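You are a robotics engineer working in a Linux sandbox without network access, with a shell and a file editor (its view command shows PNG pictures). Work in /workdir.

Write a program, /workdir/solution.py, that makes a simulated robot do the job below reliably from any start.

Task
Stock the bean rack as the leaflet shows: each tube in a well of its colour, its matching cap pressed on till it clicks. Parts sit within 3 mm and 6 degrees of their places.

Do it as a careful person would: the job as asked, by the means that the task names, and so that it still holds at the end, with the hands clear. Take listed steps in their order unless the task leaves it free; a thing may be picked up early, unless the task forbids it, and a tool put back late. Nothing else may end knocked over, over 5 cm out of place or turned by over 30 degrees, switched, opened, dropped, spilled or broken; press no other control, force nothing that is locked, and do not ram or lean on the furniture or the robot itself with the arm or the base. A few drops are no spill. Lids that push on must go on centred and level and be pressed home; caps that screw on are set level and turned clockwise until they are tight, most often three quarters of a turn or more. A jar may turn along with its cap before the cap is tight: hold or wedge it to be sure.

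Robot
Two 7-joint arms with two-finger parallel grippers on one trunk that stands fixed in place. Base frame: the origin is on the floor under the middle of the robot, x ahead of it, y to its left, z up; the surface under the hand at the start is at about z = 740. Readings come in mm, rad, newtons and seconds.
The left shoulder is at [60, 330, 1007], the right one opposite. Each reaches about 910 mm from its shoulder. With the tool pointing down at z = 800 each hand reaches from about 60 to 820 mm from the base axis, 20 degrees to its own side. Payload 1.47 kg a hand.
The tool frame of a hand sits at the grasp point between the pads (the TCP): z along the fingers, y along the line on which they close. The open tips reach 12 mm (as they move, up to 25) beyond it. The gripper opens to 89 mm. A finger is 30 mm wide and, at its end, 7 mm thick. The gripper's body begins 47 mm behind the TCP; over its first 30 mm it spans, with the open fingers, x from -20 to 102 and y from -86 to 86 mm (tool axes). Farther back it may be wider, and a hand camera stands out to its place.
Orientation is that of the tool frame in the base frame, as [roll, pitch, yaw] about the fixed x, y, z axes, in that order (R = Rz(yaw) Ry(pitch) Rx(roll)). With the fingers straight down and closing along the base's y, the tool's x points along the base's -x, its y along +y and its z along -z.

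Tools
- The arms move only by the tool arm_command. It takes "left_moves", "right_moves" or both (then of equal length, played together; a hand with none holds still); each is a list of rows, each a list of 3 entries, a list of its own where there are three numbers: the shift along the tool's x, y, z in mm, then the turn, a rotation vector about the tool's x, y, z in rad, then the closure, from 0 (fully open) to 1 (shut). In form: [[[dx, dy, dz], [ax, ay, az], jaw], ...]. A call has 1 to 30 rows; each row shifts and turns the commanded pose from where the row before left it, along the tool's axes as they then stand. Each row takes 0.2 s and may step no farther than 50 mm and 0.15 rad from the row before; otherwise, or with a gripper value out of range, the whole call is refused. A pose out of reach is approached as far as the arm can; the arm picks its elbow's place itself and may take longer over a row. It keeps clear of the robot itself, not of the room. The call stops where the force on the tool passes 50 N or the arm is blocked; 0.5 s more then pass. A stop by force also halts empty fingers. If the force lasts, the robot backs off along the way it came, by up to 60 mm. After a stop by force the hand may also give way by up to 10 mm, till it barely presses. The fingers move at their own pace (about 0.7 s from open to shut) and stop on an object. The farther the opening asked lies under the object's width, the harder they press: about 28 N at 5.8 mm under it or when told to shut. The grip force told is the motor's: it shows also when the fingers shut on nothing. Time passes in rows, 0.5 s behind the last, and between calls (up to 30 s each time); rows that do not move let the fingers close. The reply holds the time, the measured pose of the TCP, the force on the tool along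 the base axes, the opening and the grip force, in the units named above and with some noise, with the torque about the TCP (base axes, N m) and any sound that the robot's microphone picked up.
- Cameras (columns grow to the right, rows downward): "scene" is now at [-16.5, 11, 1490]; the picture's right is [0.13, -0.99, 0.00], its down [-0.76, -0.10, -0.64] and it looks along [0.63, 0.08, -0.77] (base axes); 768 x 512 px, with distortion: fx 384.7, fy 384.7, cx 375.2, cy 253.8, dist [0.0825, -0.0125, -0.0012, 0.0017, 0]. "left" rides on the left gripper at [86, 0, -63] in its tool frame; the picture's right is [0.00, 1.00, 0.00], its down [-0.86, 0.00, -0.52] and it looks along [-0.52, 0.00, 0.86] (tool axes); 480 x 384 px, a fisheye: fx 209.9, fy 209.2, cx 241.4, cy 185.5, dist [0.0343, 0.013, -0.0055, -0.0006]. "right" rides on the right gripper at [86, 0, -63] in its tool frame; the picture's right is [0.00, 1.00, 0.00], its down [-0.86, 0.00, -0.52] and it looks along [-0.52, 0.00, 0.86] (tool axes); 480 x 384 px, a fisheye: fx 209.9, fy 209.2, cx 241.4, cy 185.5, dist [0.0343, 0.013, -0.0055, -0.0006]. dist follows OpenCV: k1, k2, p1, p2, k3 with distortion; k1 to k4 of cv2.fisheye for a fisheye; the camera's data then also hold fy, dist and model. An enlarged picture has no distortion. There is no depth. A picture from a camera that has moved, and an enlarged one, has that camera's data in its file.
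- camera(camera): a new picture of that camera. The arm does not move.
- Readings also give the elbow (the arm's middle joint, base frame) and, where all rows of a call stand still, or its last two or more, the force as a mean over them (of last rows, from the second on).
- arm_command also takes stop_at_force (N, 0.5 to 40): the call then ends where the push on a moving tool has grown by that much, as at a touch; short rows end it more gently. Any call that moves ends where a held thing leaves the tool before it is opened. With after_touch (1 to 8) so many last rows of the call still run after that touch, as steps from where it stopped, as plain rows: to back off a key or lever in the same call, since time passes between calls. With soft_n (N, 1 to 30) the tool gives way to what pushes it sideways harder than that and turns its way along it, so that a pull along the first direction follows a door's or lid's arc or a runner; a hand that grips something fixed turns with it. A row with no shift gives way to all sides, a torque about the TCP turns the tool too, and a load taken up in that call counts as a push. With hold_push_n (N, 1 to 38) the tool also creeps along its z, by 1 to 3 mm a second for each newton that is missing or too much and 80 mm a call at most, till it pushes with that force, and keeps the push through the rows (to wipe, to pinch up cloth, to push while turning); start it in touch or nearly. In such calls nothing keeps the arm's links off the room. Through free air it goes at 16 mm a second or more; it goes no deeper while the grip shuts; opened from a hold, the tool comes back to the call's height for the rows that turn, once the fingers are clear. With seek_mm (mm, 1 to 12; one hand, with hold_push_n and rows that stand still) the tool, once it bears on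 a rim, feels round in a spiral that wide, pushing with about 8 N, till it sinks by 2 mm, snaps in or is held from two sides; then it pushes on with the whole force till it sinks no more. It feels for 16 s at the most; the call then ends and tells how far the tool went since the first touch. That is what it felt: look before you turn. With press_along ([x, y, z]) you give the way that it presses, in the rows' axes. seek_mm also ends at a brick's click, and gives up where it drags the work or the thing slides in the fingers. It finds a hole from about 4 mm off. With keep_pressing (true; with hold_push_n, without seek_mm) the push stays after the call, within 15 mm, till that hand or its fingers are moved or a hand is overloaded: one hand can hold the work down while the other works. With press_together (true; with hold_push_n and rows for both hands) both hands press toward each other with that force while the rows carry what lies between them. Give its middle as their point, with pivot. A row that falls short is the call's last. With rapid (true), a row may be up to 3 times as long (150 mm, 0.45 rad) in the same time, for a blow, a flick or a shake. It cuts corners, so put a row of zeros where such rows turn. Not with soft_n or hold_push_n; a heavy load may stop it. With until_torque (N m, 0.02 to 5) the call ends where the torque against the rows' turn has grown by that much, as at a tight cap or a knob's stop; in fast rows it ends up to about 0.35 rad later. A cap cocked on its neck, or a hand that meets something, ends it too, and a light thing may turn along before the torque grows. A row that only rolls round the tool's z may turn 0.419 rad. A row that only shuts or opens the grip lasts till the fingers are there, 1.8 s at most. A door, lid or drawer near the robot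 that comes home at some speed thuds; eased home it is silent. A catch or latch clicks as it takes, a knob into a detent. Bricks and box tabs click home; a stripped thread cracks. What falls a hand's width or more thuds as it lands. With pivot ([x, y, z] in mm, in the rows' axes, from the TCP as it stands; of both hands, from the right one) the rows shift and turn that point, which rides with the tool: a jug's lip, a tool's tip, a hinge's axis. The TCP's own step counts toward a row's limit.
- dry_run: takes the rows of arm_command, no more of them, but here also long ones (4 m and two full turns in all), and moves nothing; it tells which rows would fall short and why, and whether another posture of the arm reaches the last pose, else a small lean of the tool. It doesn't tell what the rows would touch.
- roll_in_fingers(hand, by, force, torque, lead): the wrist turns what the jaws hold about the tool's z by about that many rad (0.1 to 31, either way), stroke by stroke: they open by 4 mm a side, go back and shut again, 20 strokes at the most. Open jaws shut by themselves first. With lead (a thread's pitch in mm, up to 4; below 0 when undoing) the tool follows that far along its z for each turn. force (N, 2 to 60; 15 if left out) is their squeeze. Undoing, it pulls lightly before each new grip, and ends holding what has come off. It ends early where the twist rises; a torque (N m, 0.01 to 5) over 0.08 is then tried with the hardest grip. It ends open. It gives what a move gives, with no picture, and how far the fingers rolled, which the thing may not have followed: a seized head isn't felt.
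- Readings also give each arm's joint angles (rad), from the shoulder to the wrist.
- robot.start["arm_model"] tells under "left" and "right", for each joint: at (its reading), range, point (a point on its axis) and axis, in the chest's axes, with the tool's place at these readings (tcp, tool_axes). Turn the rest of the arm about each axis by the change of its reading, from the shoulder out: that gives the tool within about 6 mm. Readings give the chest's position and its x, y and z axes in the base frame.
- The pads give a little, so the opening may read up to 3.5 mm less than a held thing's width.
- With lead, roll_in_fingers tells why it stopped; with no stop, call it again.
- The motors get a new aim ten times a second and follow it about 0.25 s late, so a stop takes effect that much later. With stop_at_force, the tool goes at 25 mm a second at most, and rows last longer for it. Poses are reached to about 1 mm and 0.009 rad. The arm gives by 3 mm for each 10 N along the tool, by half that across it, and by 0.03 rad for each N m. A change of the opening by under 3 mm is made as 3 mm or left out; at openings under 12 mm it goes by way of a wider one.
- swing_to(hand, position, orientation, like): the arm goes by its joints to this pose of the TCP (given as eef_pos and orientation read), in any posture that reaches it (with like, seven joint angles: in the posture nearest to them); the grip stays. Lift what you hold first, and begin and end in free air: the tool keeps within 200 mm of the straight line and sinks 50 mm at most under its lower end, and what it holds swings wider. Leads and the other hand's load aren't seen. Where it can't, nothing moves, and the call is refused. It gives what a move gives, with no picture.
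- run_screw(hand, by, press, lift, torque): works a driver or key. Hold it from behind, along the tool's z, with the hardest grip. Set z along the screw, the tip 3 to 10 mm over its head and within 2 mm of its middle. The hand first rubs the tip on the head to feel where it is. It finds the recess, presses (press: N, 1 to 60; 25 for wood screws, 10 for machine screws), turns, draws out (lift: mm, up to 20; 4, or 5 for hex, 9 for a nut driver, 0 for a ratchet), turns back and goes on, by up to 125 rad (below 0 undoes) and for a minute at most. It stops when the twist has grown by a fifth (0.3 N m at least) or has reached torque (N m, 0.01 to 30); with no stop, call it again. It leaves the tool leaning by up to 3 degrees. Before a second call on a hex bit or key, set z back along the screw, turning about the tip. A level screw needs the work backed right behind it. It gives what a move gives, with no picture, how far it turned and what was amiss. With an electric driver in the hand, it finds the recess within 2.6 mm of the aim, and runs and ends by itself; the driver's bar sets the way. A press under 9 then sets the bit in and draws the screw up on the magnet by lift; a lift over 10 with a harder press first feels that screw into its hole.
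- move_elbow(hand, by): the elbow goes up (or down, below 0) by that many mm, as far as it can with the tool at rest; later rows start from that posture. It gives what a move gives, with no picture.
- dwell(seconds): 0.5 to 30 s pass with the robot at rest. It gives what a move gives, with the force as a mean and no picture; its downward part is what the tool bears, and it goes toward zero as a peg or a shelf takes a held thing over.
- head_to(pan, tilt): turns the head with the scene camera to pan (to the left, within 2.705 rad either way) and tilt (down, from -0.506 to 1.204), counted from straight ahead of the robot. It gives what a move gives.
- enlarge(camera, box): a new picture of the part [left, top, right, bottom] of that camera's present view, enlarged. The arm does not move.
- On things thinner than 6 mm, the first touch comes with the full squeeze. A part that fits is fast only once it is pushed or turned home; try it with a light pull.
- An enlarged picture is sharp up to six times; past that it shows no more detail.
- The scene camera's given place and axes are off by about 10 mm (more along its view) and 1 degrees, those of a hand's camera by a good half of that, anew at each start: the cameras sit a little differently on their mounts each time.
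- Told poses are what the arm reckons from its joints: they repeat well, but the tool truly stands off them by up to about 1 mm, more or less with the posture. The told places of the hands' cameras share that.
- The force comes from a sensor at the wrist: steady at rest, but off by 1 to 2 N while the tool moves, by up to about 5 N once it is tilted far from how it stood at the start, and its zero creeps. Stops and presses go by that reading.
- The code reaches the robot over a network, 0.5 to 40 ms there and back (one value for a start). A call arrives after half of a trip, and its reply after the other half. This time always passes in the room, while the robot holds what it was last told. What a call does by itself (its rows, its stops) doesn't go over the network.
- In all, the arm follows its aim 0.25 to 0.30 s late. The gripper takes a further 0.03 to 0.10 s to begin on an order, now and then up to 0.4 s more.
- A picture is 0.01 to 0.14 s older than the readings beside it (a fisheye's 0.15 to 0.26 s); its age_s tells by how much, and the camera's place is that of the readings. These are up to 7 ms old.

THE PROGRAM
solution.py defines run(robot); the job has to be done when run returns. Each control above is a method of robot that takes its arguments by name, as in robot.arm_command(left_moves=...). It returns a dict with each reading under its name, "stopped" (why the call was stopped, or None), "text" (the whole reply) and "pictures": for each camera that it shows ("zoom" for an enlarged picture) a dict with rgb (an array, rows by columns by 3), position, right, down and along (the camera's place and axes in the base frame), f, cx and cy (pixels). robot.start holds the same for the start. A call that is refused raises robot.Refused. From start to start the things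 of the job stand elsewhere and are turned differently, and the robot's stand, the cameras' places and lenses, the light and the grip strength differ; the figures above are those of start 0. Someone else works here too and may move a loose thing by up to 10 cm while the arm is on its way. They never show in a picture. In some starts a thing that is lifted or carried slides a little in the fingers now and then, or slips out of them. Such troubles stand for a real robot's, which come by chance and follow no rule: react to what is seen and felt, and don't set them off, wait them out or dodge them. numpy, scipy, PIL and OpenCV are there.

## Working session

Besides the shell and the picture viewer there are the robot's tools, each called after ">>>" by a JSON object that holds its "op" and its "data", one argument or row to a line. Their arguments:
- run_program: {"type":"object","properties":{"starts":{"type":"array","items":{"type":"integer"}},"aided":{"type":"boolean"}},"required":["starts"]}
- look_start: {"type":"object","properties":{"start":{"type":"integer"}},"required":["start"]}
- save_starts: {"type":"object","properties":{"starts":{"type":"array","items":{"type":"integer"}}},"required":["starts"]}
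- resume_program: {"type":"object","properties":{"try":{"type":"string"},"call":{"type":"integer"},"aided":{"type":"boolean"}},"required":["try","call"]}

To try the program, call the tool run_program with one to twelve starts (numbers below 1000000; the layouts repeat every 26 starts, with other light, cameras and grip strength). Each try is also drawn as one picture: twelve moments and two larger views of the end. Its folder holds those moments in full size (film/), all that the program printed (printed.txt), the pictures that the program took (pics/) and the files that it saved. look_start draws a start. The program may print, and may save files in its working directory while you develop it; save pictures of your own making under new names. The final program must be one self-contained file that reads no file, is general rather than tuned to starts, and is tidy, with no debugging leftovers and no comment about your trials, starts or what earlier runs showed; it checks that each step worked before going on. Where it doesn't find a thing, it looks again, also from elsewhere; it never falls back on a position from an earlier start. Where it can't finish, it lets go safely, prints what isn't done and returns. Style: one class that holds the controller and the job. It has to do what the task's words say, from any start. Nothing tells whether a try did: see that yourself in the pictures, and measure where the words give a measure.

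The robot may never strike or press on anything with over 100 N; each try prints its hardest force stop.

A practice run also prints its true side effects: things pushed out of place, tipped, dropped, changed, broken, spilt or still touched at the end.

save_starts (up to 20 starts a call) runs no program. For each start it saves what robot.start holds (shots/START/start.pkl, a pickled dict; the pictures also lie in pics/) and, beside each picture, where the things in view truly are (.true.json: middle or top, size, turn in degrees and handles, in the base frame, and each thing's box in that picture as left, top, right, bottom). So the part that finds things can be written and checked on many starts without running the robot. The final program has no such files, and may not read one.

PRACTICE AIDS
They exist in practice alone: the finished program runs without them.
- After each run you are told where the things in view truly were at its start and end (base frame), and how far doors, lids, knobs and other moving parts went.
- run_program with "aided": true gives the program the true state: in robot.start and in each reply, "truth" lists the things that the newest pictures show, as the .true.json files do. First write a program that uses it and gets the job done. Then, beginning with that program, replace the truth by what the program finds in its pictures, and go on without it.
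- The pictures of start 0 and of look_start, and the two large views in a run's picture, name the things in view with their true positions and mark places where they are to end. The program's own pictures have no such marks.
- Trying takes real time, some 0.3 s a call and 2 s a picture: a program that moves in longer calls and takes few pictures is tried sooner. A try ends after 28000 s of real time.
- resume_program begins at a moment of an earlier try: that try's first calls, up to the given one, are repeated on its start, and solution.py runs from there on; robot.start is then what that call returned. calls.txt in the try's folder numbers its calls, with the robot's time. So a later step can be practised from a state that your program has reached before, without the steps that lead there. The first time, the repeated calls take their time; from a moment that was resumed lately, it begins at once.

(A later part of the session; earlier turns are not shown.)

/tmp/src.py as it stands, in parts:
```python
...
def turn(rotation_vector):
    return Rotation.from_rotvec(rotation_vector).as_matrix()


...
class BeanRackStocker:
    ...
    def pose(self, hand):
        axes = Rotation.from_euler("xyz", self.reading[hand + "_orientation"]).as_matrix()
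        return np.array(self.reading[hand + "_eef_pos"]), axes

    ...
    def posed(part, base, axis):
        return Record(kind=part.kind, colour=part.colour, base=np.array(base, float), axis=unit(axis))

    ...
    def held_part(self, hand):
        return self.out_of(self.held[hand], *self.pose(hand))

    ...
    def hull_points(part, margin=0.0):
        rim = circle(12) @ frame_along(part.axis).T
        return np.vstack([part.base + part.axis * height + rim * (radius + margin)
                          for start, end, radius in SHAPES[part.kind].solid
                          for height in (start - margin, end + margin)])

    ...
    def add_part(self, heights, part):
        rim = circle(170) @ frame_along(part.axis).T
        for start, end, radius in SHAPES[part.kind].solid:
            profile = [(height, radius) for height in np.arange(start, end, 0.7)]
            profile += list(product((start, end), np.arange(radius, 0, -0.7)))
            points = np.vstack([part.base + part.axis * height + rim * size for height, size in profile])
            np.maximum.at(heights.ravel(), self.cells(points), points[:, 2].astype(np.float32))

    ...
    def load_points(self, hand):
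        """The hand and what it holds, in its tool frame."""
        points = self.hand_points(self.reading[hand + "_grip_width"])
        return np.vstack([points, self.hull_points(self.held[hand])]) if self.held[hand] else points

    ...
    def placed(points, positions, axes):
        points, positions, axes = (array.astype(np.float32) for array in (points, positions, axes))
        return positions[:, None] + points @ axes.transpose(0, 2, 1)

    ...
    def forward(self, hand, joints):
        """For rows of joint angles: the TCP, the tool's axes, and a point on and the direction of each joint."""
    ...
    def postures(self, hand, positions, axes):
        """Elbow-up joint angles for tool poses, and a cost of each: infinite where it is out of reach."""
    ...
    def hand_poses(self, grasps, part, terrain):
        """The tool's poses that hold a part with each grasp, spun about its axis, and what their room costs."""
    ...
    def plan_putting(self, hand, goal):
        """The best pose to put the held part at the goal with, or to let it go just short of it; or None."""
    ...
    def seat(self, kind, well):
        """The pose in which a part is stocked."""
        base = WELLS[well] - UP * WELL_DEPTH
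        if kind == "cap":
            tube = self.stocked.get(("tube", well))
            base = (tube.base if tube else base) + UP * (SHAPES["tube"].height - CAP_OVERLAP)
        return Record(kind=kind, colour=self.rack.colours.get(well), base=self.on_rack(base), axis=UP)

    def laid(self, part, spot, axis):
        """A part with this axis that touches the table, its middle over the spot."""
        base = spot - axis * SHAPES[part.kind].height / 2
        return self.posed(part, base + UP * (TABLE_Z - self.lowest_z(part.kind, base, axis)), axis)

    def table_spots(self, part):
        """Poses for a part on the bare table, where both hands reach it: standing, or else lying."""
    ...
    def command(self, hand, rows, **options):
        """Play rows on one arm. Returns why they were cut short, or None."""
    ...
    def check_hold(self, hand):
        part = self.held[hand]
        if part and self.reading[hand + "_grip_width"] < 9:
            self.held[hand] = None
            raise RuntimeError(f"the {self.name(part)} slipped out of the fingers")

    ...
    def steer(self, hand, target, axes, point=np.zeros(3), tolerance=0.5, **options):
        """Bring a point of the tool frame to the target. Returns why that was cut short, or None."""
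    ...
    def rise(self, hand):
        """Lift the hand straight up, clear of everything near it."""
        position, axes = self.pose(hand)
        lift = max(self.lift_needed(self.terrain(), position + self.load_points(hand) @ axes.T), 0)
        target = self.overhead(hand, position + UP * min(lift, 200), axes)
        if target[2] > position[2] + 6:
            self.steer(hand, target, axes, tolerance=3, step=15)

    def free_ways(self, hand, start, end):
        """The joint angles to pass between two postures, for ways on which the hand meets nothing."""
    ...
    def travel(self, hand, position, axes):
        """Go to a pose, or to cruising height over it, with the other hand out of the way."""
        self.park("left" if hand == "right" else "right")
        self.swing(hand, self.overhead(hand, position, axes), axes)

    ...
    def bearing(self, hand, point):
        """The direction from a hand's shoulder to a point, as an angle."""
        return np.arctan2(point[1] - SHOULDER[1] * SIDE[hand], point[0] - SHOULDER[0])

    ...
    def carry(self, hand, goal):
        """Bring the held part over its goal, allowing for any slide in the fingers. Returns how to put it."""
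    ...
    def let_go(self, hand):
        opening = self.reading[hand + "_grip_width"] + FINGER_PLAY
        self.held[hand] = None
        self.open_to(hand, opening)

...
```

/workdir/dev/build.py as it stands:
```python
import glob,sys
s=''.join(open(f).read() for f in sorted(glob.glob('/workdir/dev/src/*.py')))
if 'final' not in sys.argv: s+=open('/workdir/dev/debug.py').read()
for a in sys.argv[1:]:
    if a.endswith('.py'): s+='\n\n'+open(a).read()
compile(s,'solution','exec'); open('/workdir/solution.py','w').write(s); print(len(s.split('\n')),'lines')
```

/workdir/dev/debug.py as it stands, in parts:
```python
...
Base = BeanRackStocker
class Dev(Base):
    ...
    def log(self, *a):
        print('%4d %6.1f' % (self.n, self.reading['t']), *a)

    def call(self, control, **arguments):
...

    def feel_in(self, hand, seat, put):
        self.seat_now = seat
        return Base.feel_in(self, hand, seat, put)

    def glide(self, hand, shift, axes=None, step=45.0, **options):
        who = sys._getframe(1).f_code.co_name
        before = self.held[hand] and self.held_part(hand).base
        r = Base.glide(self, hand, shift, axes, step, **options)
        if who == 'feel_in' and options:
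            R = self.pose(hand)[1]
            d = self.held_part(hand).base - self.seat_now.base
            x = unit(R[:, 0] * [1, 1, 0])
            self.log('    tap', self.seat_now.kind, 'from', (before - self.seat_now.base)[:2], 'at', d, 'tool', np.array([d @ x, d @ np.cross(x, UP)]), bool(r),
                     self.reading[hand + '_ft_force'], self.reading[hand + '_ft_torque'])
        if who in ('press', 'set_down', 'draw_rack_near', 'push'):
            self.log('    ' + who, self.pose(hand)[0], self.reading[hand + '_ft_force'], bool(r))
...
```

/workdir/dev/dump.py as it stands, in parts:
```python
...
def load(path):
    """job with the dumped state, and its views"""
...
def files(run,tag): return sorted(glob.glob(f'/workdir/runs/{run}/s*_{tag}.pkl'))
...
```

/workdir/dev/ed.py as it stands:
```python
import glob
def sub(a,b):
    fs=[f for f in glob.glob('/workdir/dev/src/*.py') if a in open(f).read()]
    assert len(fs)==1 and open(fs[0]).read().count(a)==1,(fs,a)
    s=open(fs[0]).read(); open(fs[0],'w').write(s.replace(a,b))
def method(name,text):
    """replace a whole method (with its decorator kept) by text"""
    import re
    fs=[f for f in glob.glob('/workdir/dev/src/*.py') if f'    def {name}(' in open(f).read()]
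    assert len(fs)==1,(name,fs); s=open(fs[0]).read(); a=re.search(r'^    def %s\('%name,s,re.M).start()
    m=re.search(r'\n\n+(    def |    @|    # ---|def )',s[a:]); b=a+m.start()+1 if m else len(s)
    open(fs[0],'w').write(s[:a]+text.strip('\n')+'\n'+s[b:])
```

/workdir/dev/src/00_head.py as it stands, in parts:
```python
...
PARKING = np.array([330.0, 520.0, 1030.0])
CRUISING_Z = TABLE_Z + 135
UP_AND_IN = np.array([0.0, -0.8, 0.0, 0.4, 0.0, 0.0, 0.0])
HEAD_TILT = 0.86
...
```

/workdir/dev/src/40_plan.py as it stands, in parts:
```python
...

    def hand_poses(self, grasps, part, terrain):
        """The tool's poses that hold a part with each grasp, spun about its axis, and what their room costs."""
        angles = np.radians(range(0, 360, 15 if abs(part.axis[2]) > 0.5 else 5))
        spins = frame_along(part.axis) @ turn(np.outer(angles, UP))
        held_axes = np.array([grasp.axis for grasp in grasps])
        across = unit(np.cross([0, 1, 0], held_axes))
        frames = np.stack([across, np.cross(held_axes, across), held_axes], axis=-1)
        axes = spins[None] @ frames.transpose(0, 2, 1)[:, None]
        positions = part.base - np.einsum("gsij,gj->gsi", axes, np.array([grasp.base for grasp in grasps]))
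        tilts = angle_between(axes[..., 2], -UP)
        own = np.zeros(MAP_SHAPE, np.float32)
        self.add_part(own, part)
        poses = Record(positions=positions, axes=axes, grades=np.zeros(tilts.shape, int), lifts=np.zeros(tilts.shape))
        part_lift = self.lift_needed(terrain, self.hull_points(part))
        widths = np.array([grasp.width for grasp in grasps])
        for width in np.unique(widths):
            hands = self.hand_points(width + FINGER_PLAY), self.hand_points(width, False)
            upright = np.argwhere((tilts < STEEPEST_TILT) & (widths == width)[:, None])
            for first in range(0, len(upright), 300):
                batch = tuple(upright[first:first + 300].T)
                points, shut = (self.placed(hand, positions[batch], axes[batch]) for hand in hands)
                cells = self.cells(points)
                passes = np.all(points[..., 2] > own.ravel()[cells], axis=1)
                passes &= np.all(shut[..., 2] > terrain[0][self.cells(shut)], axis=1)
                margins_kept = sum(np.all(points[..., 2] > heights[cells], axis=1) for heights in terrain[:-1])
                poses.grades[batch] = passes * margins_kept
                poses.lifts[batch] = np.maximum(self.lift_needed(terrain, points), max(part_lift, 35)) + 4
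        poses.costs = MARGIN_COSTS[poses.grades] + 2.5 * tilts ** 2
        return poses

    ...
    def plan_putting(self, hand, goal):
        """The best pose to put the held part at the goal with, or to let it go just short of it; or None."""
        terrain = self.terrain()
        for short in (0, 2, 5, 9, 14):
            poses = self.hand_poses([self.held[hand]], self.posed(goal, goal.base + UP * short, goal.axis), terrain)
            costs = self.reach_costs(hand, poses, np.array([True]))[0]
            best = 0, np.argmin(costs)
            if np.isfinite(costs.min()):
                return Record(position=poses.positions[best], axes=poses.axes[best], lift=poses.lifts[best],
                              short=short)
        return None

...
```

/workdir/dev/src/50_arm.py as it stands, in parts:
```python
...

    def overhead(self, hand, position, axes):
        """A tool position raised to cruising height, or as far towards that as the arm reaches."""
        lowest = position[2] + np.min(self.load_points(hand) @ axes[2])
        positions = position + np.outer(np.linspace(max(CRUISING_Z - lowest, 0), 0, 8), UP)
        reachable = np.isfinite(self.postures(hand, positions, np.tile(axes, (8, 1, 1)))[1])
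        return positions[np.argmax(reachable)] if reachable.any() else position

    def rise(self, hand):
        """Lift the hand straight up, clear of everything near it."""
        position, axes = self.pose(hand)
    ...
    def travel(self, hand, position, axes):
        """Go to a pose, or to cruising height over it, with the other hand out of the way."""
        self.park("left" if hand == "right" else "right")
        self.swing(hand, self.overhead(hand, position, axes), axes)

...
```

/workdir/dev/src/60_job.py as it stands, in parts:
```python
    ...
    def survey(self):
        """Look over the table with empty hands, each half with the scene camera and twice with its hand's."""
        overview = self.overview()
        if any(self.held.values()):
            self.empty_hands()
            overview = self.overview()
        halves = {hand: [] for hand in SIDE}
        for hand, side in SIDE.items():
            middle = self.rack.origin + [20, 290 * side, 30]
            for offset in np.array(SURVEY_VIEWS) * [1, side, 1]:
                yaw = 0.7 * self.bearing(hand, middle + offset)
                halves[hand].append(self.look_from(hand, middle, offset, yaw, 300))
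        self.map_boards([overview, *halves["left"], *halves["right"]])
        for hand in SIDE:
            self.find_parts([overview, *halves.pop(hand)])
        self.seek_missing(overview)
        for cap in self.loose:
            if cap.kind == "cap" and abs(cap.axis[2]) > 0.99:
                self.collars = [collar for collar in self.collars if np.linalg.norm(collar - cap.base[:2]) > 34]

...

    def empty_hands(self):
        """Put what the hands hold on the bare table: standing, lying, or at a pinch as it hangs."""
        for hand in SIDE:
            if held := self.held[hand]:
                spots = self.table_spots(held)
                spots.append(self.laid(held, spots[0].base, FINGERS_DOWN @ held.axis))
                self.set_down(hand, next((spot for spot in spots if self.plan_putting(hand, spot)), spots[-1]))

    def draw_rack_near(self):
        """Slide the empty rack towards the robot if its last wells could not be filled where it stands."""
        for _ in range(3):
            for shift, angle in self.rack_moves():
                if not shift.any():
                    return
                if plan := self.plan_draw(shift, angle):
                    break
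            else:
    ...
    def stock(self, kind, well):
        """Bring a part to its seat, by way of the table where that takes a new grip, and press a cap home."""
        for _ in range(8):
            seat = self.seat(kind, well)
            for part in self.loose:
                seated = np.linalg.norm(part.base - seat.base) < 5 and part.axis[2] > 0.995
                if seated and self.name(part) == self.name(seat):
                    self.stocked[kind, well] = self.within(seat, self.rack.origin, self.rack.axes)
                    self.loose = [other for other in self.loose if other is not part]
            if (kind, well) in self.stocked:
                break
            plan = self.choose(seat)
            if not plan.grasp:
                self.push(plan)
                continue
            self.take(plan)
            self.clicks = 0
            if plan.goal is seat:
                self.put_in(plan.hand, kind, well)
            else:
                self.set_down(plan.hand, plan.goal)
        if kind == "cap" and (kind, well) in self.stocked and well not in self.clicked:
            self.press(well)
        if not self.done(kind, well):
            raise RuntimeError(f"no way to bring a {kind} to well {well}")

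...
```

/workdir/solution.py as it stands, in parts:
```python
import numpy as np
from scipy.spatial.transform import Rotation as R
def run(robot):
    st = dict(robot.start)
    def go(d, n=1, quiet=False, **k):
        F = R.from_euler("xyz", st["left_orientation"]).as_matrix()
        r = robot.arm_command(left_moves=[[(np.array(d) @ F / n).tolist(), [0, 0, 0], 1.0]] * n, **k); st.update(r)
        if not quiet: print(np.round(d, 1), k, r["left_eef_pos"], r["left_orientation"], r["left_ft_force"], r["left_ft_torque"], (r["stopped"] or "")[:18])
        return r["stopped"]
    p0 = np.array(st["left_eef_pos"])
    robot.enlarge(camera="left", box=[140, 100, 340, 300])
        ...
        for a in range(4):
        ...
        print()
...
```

```bash
cd /workdir && rm -rf runs/030_start83/pics runs/028_start83/pics; for f in runs/01[2-7]*/out.txt; do grep -B3 "FAIL.*\(no longer\|met something\|did not close\)" $f | grep -v "^--" | cut -c1-150 | sed "s|^|$(echo $f | cut -d/ -f2) |"; done | head -150
```

```text
012_start0  854 1217.9 inspect left blue tube [724.8 440.9 755.3] t90.0 sh[0.95 0.91] err[-0.1 -0.3  0.3] tt90 moved [-0.6 -0.1 -0. ] 6
012_start0  854 1217.9 take left cost 0.5 lean -90 tilt 0 grade 4 lift 39 base [28.   0.  11.8] -> [469. -90. 755.] [-1.  0.  0.]
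012_start0  858 1227.4     take blue tube [724.7 440.3 755.3] t90.0 sh[0.92] err[-0.3 -0.8  0.3] tt90 dtool [0.58 0.04 0.03] dang 0.1
012_start0  861 1231.4 FAIL tube 7 the fingers met something on their way to the blue tube
012_start0 1260 1728.0 ===== mister 4 try 1 cpu 186
012_start0 1264 1743.5     measure_held mister [466.2 -89.4 889.3] t90.0 sh[0.58] dtool [-0.08 -0.15 -0.14] dang 0.1
012_start0 1266 1755.6     set_down [446.4 -91.4 780.3] [-0.5, 0.1, 1.5] True
012_start0 1280 1770.1 FAIL mister 4 the mister is no longer where it was
012_start0 1420 1961.2     measure_held funnel [444.5  79.3 881.2] t0.1 sh[0.84] err[0.5 1.3 1.2] tt0 dtool [ 1.09  1.53 -1.1 ] dang 0.0
012_start0 1422 1962.7     rack right [1.84 0.95] h -0.17 [0.97]
012_start0 1430 1970.9     measure_held funnel [445.9  78.4 786.2] t0.1 sh[0.78] err[-0.1  0.5  1.2] tt0 dtool [-0.16 -0.29  0.05] dang 0.0
012_start0 1430 1970.9 FAIL funnel 8 the rack is no longer where it was
012_start0 1505 2072.8     measure_held funnel [446.4  78.7 881.1] t0.3 sh[0.81] err[0.3 0.8 1.1] tt1 dtool [ 0.44  1.07 -0.73] dang 0.1
012_start0 1507 2074.3     rack right [0.9  0.19] h -0.13 [0.94]
012_start0 1513 2080.6     measure_held funnel [446.2  78.4 785.1] t0.4 sh[0.79] err[1.2 0.5 1.1] tt1 dtool [-0.09  0.31  0.11] dang 0.1
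012_start0 1513 2080.6 FAIL funnel 8 the rack is no longer where it was
012_start0 1581 2180.2     measure_held funnel [445.   80.  881.3] t0.2 sh[0.82] err[0.  1.  1.3] tt0 dtool [ 1.22  0.99 -0.89] dang 0.1
012_start0 1583 2181.7     rack right [0.77 0.23] h -0.12 [0.97]
012_start0 1589 2188.0     measure_held funnel [447.   78.6 785.4] t0.3 sh[0.79] err[0.1 1.7 1.4] tt0 dtool [-0.4   0.29  0.14] dang 0.1
012_start0 1589 2188.0 FAIL funnel 8 the rack is no longer where it was
012_start0 1662 2295.2     measure_held funnel [445.4  79.6 881.3] t0.3 sh[0.85] err[0.3 0.6 1.3] tt0 dtool [ 0.89  1.05 -0.77] dang 0.2
012_start0 1664 2296.7     rack right [1.05 0.07] h -0.02 [0.9]
012_start0 1671 2303.9     measure_held funnel [446.1  77.9 785.4] t0.3 sh[0.85] err[-0.   1.   1.4] tt0 dtool [ 0.45  0.03 -0.3 ] dang 0.1
012_start0 1671 2303.9 FAIL funnel 8 the rack is no longer where it was
012_start0 1741 2404.5     measure_held funnel [445.6  80.1 881.2] t0.3 sh[0.83] err[0.5 1.  1.2] tt0 dtool [ 1.   1.3 -1.2] dang 0.1
012_start0 1743 2406.0     rack right [1.1  0.18] h -0.13 [0.96]
012_start0 1750 2413.2     measure_held funnel [446.2  78.6 786. ] t0.2 sh[0.77] err[0.1 1.6 1. ] tt0 dtool [-0.06 -0.09  0.39] dang 0.1
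012_start0 1750 2413.2 FAIL funnel 8 the rack is no longer where it was
012_start11  167  281.8     measure_held red tube [728.8 -48.4 874.9] t0.3 sh[0.86] err[-1.4  0.7 -0.1] tt1 dtool [ 0.15  0.34 -0.07] dang 0.1
012_start11  169  283.3     rack left [1.61 0.51] h 0.39 [0.73]
012_start11  176  289.5     measure_held red tube [731.2 -47.4 804. ] t0.5 sh[0.84] err[-1.2  0.7 -0. ] tt1 dtool [ 0.03  0.06 -0.04] dang 0.2
012_start11  176  289.5 FAIL tube 3 the rack is no longer where it was
012_start11  372  550.0 inspect right red cap [ 681.9 -261.2  750. ] t0.0 sh[0.9  0.66] err[-0.1  0.8  0.5] tt0 moved [-0.1 -0.  -0. ] 12
012_start11  372  550.0 take right cost 0.9 lean 0 tilt 0 grade 4 lift 40 base [ 0.   0.  26.9] -> [430.   0. 740.] [0. 0. 1.]
012_start11  376  557.3     take red cap [ 680.5 -261.4  750. ] t0.0 sh[0.7] err[-1.5  0.6  0.5] tt0 dtool [-1.41  0.11 -0.01] dang 0.0
012_start11  381  566.1 FAIL cap 0 the fingers did not close on the red cap
012_start7  155  259.3 inspect left red tube [636.5 536.6 755.3] t90.0 sh[0.97 0.95] err[-0.6 -0.5  0.3] tt90 moved [-0.1 -0.9 -0. ] 15
012_start7  155  259.3 take left cost 0.3 lean 90 tilt 0 grade 4 lift 134 base [-84.    0.   18.8] -> [469.  10. 755.] [-1.  0.  0.]
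012_start7  159  266.9     take red tube [636.7 536.9 755.3] t90.0 sh[0.92] err[-0.5 -0.3  0.3] tt90 dtool [0.26 0.23 0.01] dang 0.2
012_start7  162  277.4 FAIL tube 3 the fingers met something on their way to the red tube
014_start11 1405 1551.3 take left cost 0.3 lean -90 tilt 0 grade 4 lift 39 base [38.5  0.  18.8] -> [ 456. -100.  755.] [-1.  0.  0.]
014_start11 1409 1556.8     sight mister [543.3 377.3 755.2] t90.0 sh[0.94] err[-0.7 -0.5  0.2] tt90 dtool [-0.08  0.63 -0.03] dang 0.0
014_start11 1413 1559.9     sight mister [543.4 376.8 755.2] t90.0 sh[0.05] dtool [ 0.12  0.44 -0.  ] dang 0.0
014_start11 1413 1559.9 FAIL mister 4 the mister is no longer where it was
014_start12  173  159.1 take left cost 0.0 lean -90 tilt 0 grade 4 lift 39 base [84.   0.  18.8] -> [479.   0. 755.] [-1.  0.  0.]
014_start12  177  164.7     sight red tube [582.2 335.7 755.3] t90.0 sh[0.97] err[0.2 0.2 0.3] tt90 dtool [ 0.24 -0.48  0.03] dang 0.0
014_start12  180  166.8     sight red tube [582.2 335.7 755.3] t90.0 sh[0.] dtool [0. 0. 0.] dang 0.0
014_start12  180  166.8 FAIL tube 3 the red tube is no longer where it was
014_start12 1131 1207.3 take right cost 5.1 lean 45 tilt 21 grade 4 lift 39 base [-16.    0.   28.9] -> [430.   0. 740.] [0. 0. 1.]
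014_start12 1135 1212.9     sight green cap [ 825.9 -348.2  747.4] t24.1 sh[0.71] err[ 0.4 -1.2  0.1] tt25 dtool [-0.08  0.22 -0.06] dang 0.0
014_start12 1139 1216.8     sight green cap [ 826.2 -348.1  747.4] t24.1 sh[0.33] err[ 0.6 -1.   0.1] tt25 dtool [ 0.23 -0.13  0.07] dang 0.0
014_start12 1139 1216.8 FAIL cap 5 the green cap is no longer where it was
014_start12 1187 1265.5 take right cost 5.4 lean 45 tilt 21 grade 4 lift 39 base [-16.    0.   28.9] -> [430.   0. 740.] [0. 0. 1.]
014_start12 1191 1272.0     sight green cap [ 826.  -348.5  747.4] t24.0 sh[0.71] err[ 0.5 -1.5  0.1] tt25 dtool [-0.1   0.47 -0.08] dang 0.0
014_start12 1195 1275.1     sight green cap [ 826.1 -348.2  747.4] t24.0 sh[0.33] err[ 0.5 -1.2  0.1] tt25 dtool [ 0.06 -0.3   0.01] dang 0.0
014_start12 1195 1275.1 FAIL cap 5 the green cap is no longer where it was
014_start12 1243 1326.9 take right cost 5.3 lean 45 tilt 21 grade 4 lift 39 base [-16.    0.   28.9] -> [430.   0. 740.] [0. 0. 1.]
014_start12 1247 1332.7     sight green cap [ 825.9 -348.3  747.3] t24.0 sh[0.69] err[ 0.3 -1.2  0.1] tt25 dtool [-0.25  0.35 -0.13] dang 0.0
014_start12 1251 1337.2     sight green cap [ 826.2 -348.4  747.3] t24.0 sh[0.33] err[ 0.6 -1.4  0.1] tt25 dtool [0.3  0.19 0.11] dang 0.0
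014_start12 1251 1337.2 FAIL cap 5 the green cap is no longer where it was
014_start12 1299 1389.9 take right cost 5.7 lean 45 tilt 23 grade 4 lift 39 base [-16.    0.   28.9] -> [430.   0. 740.] [0. 0. 1.]
014_start12 1303 1395.3     sight green cap [ 825.7 -348.2  747.3] t23.8 sh[0.69] err[ 0.1 -1.1  0.1] tt25 dtool [-0.34  0.52 -0.11] dang 0.0
014_start12 1307 1400.0     sight green cap [ 825.9 -348.4  747.3] t23.8 sh[0.33] err[ 0.4 -1.4  0.1] tt25 dtool [0.26 0.18 0.11] dang 0.0
014_start12 1307 1400.0 FAIL cap 5 the green cap is no longer where it was
014_start12 1355 1448.4 take right cost 6.2 lean 45 tilt 23 grade 4 lift 39 base [-16.    0.   28.9] -> [430.   0. 740.] [0. 0. 1.]
014_start12 1359 1454.0     sight green cap [ 825.6 -348.3  747.3] t23.8 sh[0.69] err[ 0.1 -1.3  0.1] tt25 dtool [-0.48  0.68 -0.16] dang 0.0
014_start12 1363 1458.5     sight green cap [ 825.9 -348.2  747.3] t23.8 sh[0.33] err[ 0.3 -1.1  0.1] tt25 dtool [ 0.19 -0.2   0.04] dang 0.0
014_start12 1363 1458.5 FAIL cap 5 the green cap is no longer where it was
014_start3  560  649.2 take right cost 3.5 lean 20 tilt 20 grade 4 lift 39 base [-12.9   0.   28.3] -> [744.  10. 854.] [0. 0. 1.]
014_start3  564  656.0     sight red cap [ 770.6 -333.2  750. ] t0.0 sh[0.71] err[-1.4  0.8  0.5] tt0 dtool [-1.26 -0.36 -0.45] dang 0.0
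014_start3  567  658.4     sight red cap [ 770.6 -333.2  750. ] t0.0 sh[0.] dtool [0. 0. 0.] dang 0.0
014_start3  567  658.4 FAIL cap 3 the red cap is no longer where it was
014_start3 1007 1142.5 inspect left blue tube [747.9 262.8 750. ] t0.0 sh[0.69 0.7 ] err[-0.1  0.8  0. ] tt0 moved [-0.6  0.2  0. ] 6
014_start3 1007 1142.5 take left cost 4.9 lean 20 tilt 20 grade 4 lift 39 base [-23.9   0.   88.1] -> [694. -27. 750.] [0. 0. 1.]
014_start3 1011 1149.3     sight blue tube [747.1 263.1 750. ] t0.0 sh[0.34] err[-0.9  1.1  0. ] tt0 dtool [-0.77 -0.24 -0.29] dang 0.0
014_start3 1011 1149.3 FAIL tube 7 the blue tube is no longer where it was
014_start6 1167 1223.1 inspect left funnel [ 490.4 -200.1  753.3] t82.8 sh[0.67 0.41] err[ 1.6 -0.9 -3.8] tt75 moved [ 1.2 -2.4 -4.9] 1
014_start6 1167 1223.1 take right cost 5.1 lean 55 tilt 31 grade 4 lift 39 base [-29.4   0.   42.8] -> [320.   0. 740.] [0. 0. 1.]
014_start6 1172 1234.2     sight funnel [ 489.  -199.3  753.3] t82.8 sh[0.38] err[ 0.2 -0.  -3.9] tt75 dtool [ 1.15  0.91 -0.79] dang 0.1
014_start6 1172 1234.2 FAIL funnel 8 the funnel is no longer where it was
015_start13  639  647.5 take left cost 4.5 lean -45 tilt 45 grade 4 lift 88 base [49.5  0.  72.1] -> [350. -40. 740.] [0. 0. 1.]
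015_start13  643  655.0     sight green tube [607.6 436.4 755.3] t90.0 sh[0.99] dtool [0.08 0.35 0.12] dang 0.1
015_start13  647  661.1     sight green tube [607.6 436.4 755.3] t90.0 sh[0.] dtool [-0. -0. -0.] dang 0.0
015_start13  647  661.1 FAIL tube 5 the green tube is no longer where it was
015_start15  717  751.9 take left cost 1.3 lean 110 tilt 21 grade 4 lift 42 base [-26.3   0.    9.2] -> [459. -20. 755.] [-1.  0.  0.]
015_start15  721  758.5     sight red tube [791.1 387.8 755.3] t90.0 sh[0.97] dtool [ 0.07 -0.2   0.08] dang 0.2
015_start15  728  765.6     sight red tube [791.1 387.8 755.3] t90.0 sh[0.] dtool [0. 0. 0.] dang 0.0
015_start15  728  765.6 FAIL tube 6 the red tube is no longer where it was
015_start16  735  775.2 take left cost 6.5 lean -124 tilt 56 grade 4 lift 39 base [34.8  0.  -0.9] -> [449.  70. 755.] [-1.  0.  0.]
015_start16  739  782.9     sight red tube [715.3 251.3 864.7] t180.0 sh[0.44] dtool [-0.34 -0.81 -0.5 ] dang 0.0
015_start16  745  788.6     sight red tube [716.  251.5 864.7] t180.0 sh[0.09] dtool [-0.12 -0.19 -0.18] dang 0.0
015_start16  745  788.6 FAIL tube 6 the red tube is no longer where it was
015_start16  794  845.5 inspect left red tube [716.1 251.9 864.8] t180.0 sh[0.83 0.82] moved [-0.5  0.7  0.1] 7
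015_start16  794  845.5 take left cost 6.7 lean -124 tilt 56 grade 4 lift 39 base [34.8  0.  -0.9] -> [449.  70. 755.] [-1.  0.  0.]
015_start16  800  856.1     sight red tube [716.3 251.9 864.8] t180.0 sh[0.15] dtool [-0.01 -0.19 -0.01] dang 0.0
015_start16  800  856.1 FAIL tube 6 the red tube is no longer where it was
015_start16  848  913.9 take left cost 7.1 lean -124 tilt 56 grade 4 lift 39 base [34.8  0.  -0.9] -> [449.  70. 755.] [-1.  0.  0.]
015_start16  853  925.6     sight red tube [715.4 251.4 864.4] t180.0 sh[0.44] dtool [-0.29 -0.49 -0.43] dang 0.0
015_start16  858  930.8     sight red tube [716.1 251.5 864.4] t180.0 sh[0.08] dtool [-0.13  0.14 -0.19] dang 0.0
015_start16  858  930.8 FAIL tube 6 the red tube is no longer where it was
015_start16  907  990.9 inspect left red tube [716.1 251.8 864.6] t180.0 sh[0.83 0.8 ] moved [-0.3  0.5  0.3] 7
015_start16  907  990.9 take left cost 7.0 lean -124 tilt 56 grade 4 lift 39 base [34.8  0.  -0.9] -> [449.  70. 755.] [-1.  0.  0.]
015_start16  913 1001.5     sight red tube [716.4 251.8 864.6] t180.0 sh[0.12] dtool [ 0.01 -0.33  0.02] dang 0.0
015_start16  913 1001.5 FAIL tube 6 the red tube is no longer where it was
015_start16  961 1057.0 take left cost 7.1 lean -124 tilt 56 grade 4 lift 39 base [34.8  0.  -0.9] -> [449.  70. 755.] [-1.  0.  0.]
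015_start16  966 1068.2     sight red tube [715.7 251.7 864.4] t180.0 sh[0.3] dtool [-0.06 -0.37 -0.09] dang 0.0
015_start16  972 1073.9     sight red tube [715.4 251.3 864.4] t180.0 sh[0.12] dtool [-0.32 -0.55 -0.47] dang 0.0
015_start16  972 1073.9 FAIL tube 6 the red tube is no longer where it was
016_start22 1126 1299.4 take right cost 1.8 lean 0 tilt 0 grade 4 lift 39 base [ 0.   0.  26.9] -> [613. -59. 836.] [0. 0. 1.]
016_start22 1130 1306.4     sight red cap [ 745.4 -273.2  750. ] t0.0 sh[0.69] dtool [-0.83  0.1   0.01] dang 0.0
016_start22 1135 1311.7     sight red cap [ 745.4 -273.2  750. ] t0.0 sh[0.] dtool [0. 0. 0.] dang 0.0
016_start22 1135 1311.7 FAIL cap 6 the red cap is no longer where it was
016_start23  205  235.6 take left cost 0.0 lean -90 tilt 0 grade 4 lift 39 base [28.   0.  11.8] -> [459.  40. 755.] [-1.  0.  0.]
016_start23  209  243.3     sight red tube [536.6 348.5 755.3] t90.0 sh[0.94] dtool [-0.06  0.77  0.02] dang 0.2
016_start23  214  247.2     sight red tube [536.6 348.5 755.3] t90.0 sh[0.] dtool [0. 0. 0.] dang 0.0
016_start23  217  251.4 FAIL tube 3 the fingers did not close on the red tube
017_start25  367  409.0 take right cost 1.8 lean -10 tilt 11 lift 39 base [ 6.5  0.  28.7] -> [400.   0. 740.] [0. 0. 1.]
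017_start25  371  414.1     sight red cap [ 541.7 -406.7  746.4] t20.8 sh[0.98] dtool [-0.24  0.2  -0.02] dang 0.0
017_start25  375  417.1     sight red cap [ 541.7 -406.7  746.4] t20.8 sh[0.] dtool [0. 0. 0.] dang 0.0
017_start25  375  417.1 FAIL cap 0 the red cap is no longer where it was
017_start25  916 1045.2     rack right [-0.09 -0.11] h -0.02 [0.76]
017_start25  916 1045.2     seen_at red tube [628.4 -39.8 750.1] t0.0 sh[0.81] dtool [ 0.43 -0.01 -0.07] dang 0.0
017_start25  916 1045.2 ===== tube 7 try 0 cpu 170 rss 407
017_start25  928 1054.2 FAIL tube 7 the blue tube is no longer where it was
017_start58  508  500.0 take right cost 1.8 lean 0 tilt 0 lift 39 base [-5.   0.  26.9] -> [524.  34. 854.] [0. 0. 1.]
017_start58  512  506.4     sight green cap [ 593.2 -295.1  750. ] t0.0 sh[0.77] dtool [-0.14  0.3  -0.02] dang 0.0
017_start58  516  509.4     sight green cap [ 593.2 -295.1  750. ] t0.0 sh[0.] dtool [0. 0. 0.] dang 0.0
017_start58  516  509.4 FAIL cap 2 the green cap is no longer where it was
```

```bash
cd /workdir/dev && cp -r src src_v18 && python3 - <<'E'
from ed import *
sub("CRUISING_Z = TABLE_Z + 135\n", "CRUISING_Z, CARRYING_Z = TABLE_Z + 135, TABLE_Z + 40\n")
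method("overhead", '''
    def overhead(self, hand, position, axes):
        """A tool position raised to its travelling height, which is low with a part, as far as the arm reaches."""
        lowest = position[2] + np.min(self.load_points(hand) @ axes[2])
        lift = max((CARRYING_Z if self.held[hand] else CRUISING_Z) - lowest, 0)
        positions = position + np.outer(np.linspace(lift, 0, 8), UP)
        reachable = np.isfinite(self.postures(hand, positions, np.tile(axes, (8, 1, 1)))[1])
        return positions[np.argmax(reachable)] if reachable.any() else position
''')
method("swing", '''
    def trace(self, hand, postures):
        """Lead the tool gently along the way through these postures. Returns whether it has arrived."""
        path = np.vstack([np.linspace(first, last, 400) for first, last in pairwise(postures)])
        positions, axes = self.forward(hand, path)[:2]

        def steps(picks):
            shifts = np.einsum("ni,nij->nj", np.diff(positions[picks], axis=0), axes[picks[:-1]])
            return shifts, Rotation.from_matrix(axes[picks[:-1]].transpose(0, 2, 1) @ axes[picks[1:]]).as_rotvec()

        progress = np.cumsum([0, *np.max(np.linalg.norm(steps(np.arange(len(path))), axis=2).T / GENTLE_STEP, axis=1)])
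        picks = np.searchsorted(progress, np.linspace(0, progress[-1], int(progress[-1]) + 2))
        rows = [[shift.tolist(), spin.tolist(), self.jaw[hand]] for shift, spin in zip(*steps(picks))]
        if stopped := self.command(hand, rows):
            raise RuntimeError(stopped)
        position, frame = self.pose(hand)
        return np.linalg.norm(position - positions[-1]) < 10 and np.abs(frame - axes[-1]).max() < 0.05

    def swing(self, hand, position, axes):
        """Swing through free air to a pose, by way of a higher one where something is in the way."""
        self.rise(hand)
        self.parked.discard(hand)
        end = self.postures(hand, position[None], axes[None])[0][0]
        for attempt in range(5):
            start = np.array(self.reading[hand + "_joint angles"])
            way = next(islice(self.free_ways(hand, start, end), 6 * attempt, None), None)
            if way is None:
                break
            if self.held[hand] and not attempt and self.setbacks < 3:
                if self.trace(hand, [start, *way, end]):
                    return
                continue
            stops = [(*(pose[0] for pose in self.forward(hand, via[None])[:2]), via) for via in way]
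            with suppress(self.robot.Refused):
                for stop, frame, joints in stops + [(position, axes, end)]:
                    reply = self.call("swing_to", hand=hand, position=stop.tolist(), like=joints.tolist(),
                                      orientation=Rotation.from_matrix(frame).as_euler("xyz").tolist())
                    self.check_hold(hand)
                    if reply["stopped"]:
                        raise RuntimeError(reply["stopped"])
                return
        raise RuntimeError("no free way for the arm")
''')
sub('"""Go to a pose, or to cruising height over it, with', '"""Go to a pose, or to travelling height over it, with')
method("feel_in", '''
    def feel_in(self, hand, seat, put):
        """Nudge the held part down lightly, letting the opening's chamfer lead it. Returns whether it went in."""
        rim = seat.base + UP * (CAP_OVERLAP if seat.kind == "cap" else WELL_DEPTH)
        for spread in (0, 0.3 + 0.2 * self.setbacks):
            above = rim + self.random.normal(size=3) * [spread, spread, 0] + UP * 3.5
            self.steer(hand, above, put.axes, self.held[hand].base, tolerance=0.35, step=3)
            for force in (2.5, 3.5, 4.5):
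                self.glide(hand, UP * (rim[2] - 6 - self.held_part(hand).base[2]), step=0.7, stop_at_force=force)
                if (height := self.held_part(hand).base[2]) < rim[2] - 3.8:
                    self.glide(hand, UP * (seat.base[2] + put.short - 1 - height), step=1.5, stop_at_force=4)
                    return True
            self.glide(hand, UP * 5)
        return False
''')
sub('''    def hand_poses(self, grasps, part, terrain):
        """The tool's poses''','''    def hand_poses(self, grasps, part, terrain, slack=0.0):
        """The tool's poses''')
sub("self.add_part(own, part)\n", "self.add_part(own, self.posed(part, part.base - UP * slack, part.axis))\n")
sub('''            poses = self.hand_poses([self.held[hand]], self.posed(goal, goal.base + UP * short, goal.axis), terrain)
''','''            released = self.posed(goal, goal.base + UP * short, goal.axis)
            poses = self.hand_poses([self.held[hand]], released, terrain, slack=6.0)
''')
method("set_down", '''
    def set_down(self, hand, goal, axes):
        """Lower the held part to a pose on the table below it, and let it go where it touches."""
        if not self.steer(hand, goal.base + UP * 14, axes, self.held[hand].base, tolerance=2, step=5, stop_at_force=4):
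            self.glide(hand, -UP * 130, step=1.5, stop_at_force=3)
        if self.held_part(hand).base[2] > goal.base[2] + 25 * max(self.setbacks - 1, 1):
            raise RuntimeError("something is in the way under the part")
        self.let_go(hand)
        self.loose.append(goal)
        goal.support = 0.5
        self.rise(hand)
''')
method("empty_hands", '''
    def empty_hands(self):
        """Put what the hands hold on the bare table: standing, lying, or at a pinch as it hangs."""
        for hand in SIDE:
            if self.held[hand] and self.setbacks == 2:
                self.overview()
            if held := self.held[hand]:
                spots = self.table_spots(held)
                if self.setbacks < 4 and (spot := next((spot for spot in spots if self.plan_putting(hand, spot)), None)):
                    axes = self.carry(hand, spot).axes
                else:
                    axes = turn(UP * self.bearing(hand, spots[0].base)) @ FINGERS_DOWN
                    spot = self.laid(held, spots[0].base, axes @ held.axis)
                    self.travel(hand, spot.base - axes @ held.base, axes)
                self.set_down(hand, spot, axes)
''')
sub('''        overview = self.overview()
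        if any(self.held.values()):
            self.empty_hands()
            overview = self.overview()
''','''        self.empty_hands()
        overview = self.overview()
''')
sub("self.set_down(plan.hand, plan.goal)", "self.set_down(plan.hand, plan.goal, self.carry(plan.hand, plan.goal).axes)")
s=open('debug.py').read()
s=s.replace('''    def feel_in(self''','''    def trace(self, hand, postures):
        t = self.reading['t']
        r = Base.trace(self, hand, postures)
        path = np.vstack([np.linspace(a, b, 20) for a, b in pairwise(postures)])
        P, A = self.forward(hand, path)[:2]
        z = self.placed(self.hull_points(self.held[hand]), P, A)[..., 2].min(axis=1) - TABLE_Z
        self.log('    trace', r, len(postures), 'dt %.1f' % (self.reading['t'] - t), 'z %.0f %.0f %.0f %.0f' % (z[0], z.min(), z.max(), z[-1]), 'err', self.pose(hand)[0] - P[-1], 'dq', np.array(self.reading[hand + '_joint angles']) - postures[-1])
        return r

    def feel_in(self''')
open('debug.py','w').write(s)
E
python3 build.py; awk 'length>120{print FILENAME": "FNR}' src/*.py
```

```text
2029 lines
src/60_job.py: 234
```

```bash
cd /workdir/dev && python3 - <<'E'
from ed import *
sub("CRUISING_Z, CARRYING_Z = TABLE_Z + 135, TABLE_Z + 40\n", "CRUISING_Z, CARRYING_Z = TABLE_Z + 135, TABLE_Z + 40\nGENTLE_STEP = (20.0, 0.12)\n")
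sub('''                if self.setbacks < 4 and (spot := next((spot for spot in spots if self.plan_putting(hand, spot)), None)):
''','''                spot = next((spot for spot in spots if self.plan_putting(hand, spot)), None)
                if spot and self.setbacks < 4:
''')
E
python3 build.py; awk 'length>120{print FILENAME": "FNR}' src/*.py
cat > t41.py <<'E'
from dump import *
import itertools
fs=files('017_start55','held')
for f in fs[:6]:
    J,V=load(f)
    hand=next(h for h in J.held if J.held[h])
    start=np.array(J.reading[hand+'_joint angles'])
    spot=J.table_spots(J.held[hand])[0]
    put=J.plan_putting(hand,spot)
    if not put: print('none'); continue
    end=J.postures(hand,J.overhead(hand,put.position+UP*put.lift,put.axes)[None],put.axes[None])[0][0]
    way=next(J.free_ways(hand,start,end))
    def cmd(h,rows,**k):
        a=np.array([r[0] for r in rows]); b=np.array([r[1] for r in rows]); print(len(rows),np.linalg.norm(a,axis=1).max(),np.linalg.norm(b,axis=1).max())
    J.command=cmd
    print(len(way),J.trace(hand,[start,*way,end]), J.trace(hand,[start,start]))
E
python3 t41.py
```

```text
2031 lines
12 18.789969826625732 0.02366308687131498
1 0.0 1.1481923667995145e-16
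0 False True
11 18.801664338597664 0.024677246699432154
1 0.0 1.7804172742215754e-16
1 False True
none
5 19.148459904278706 0.002364830588845013
1 0.0 4.8203308795145135e-15
0 False True
18 20.463399286495164 0.056589198802295945
1 0.0 1.0191095907679904e-16
0 False True
18 19.75371532558062 0.05746115940062979
1 0.0 1.34695772039884e-16
0 False True
```

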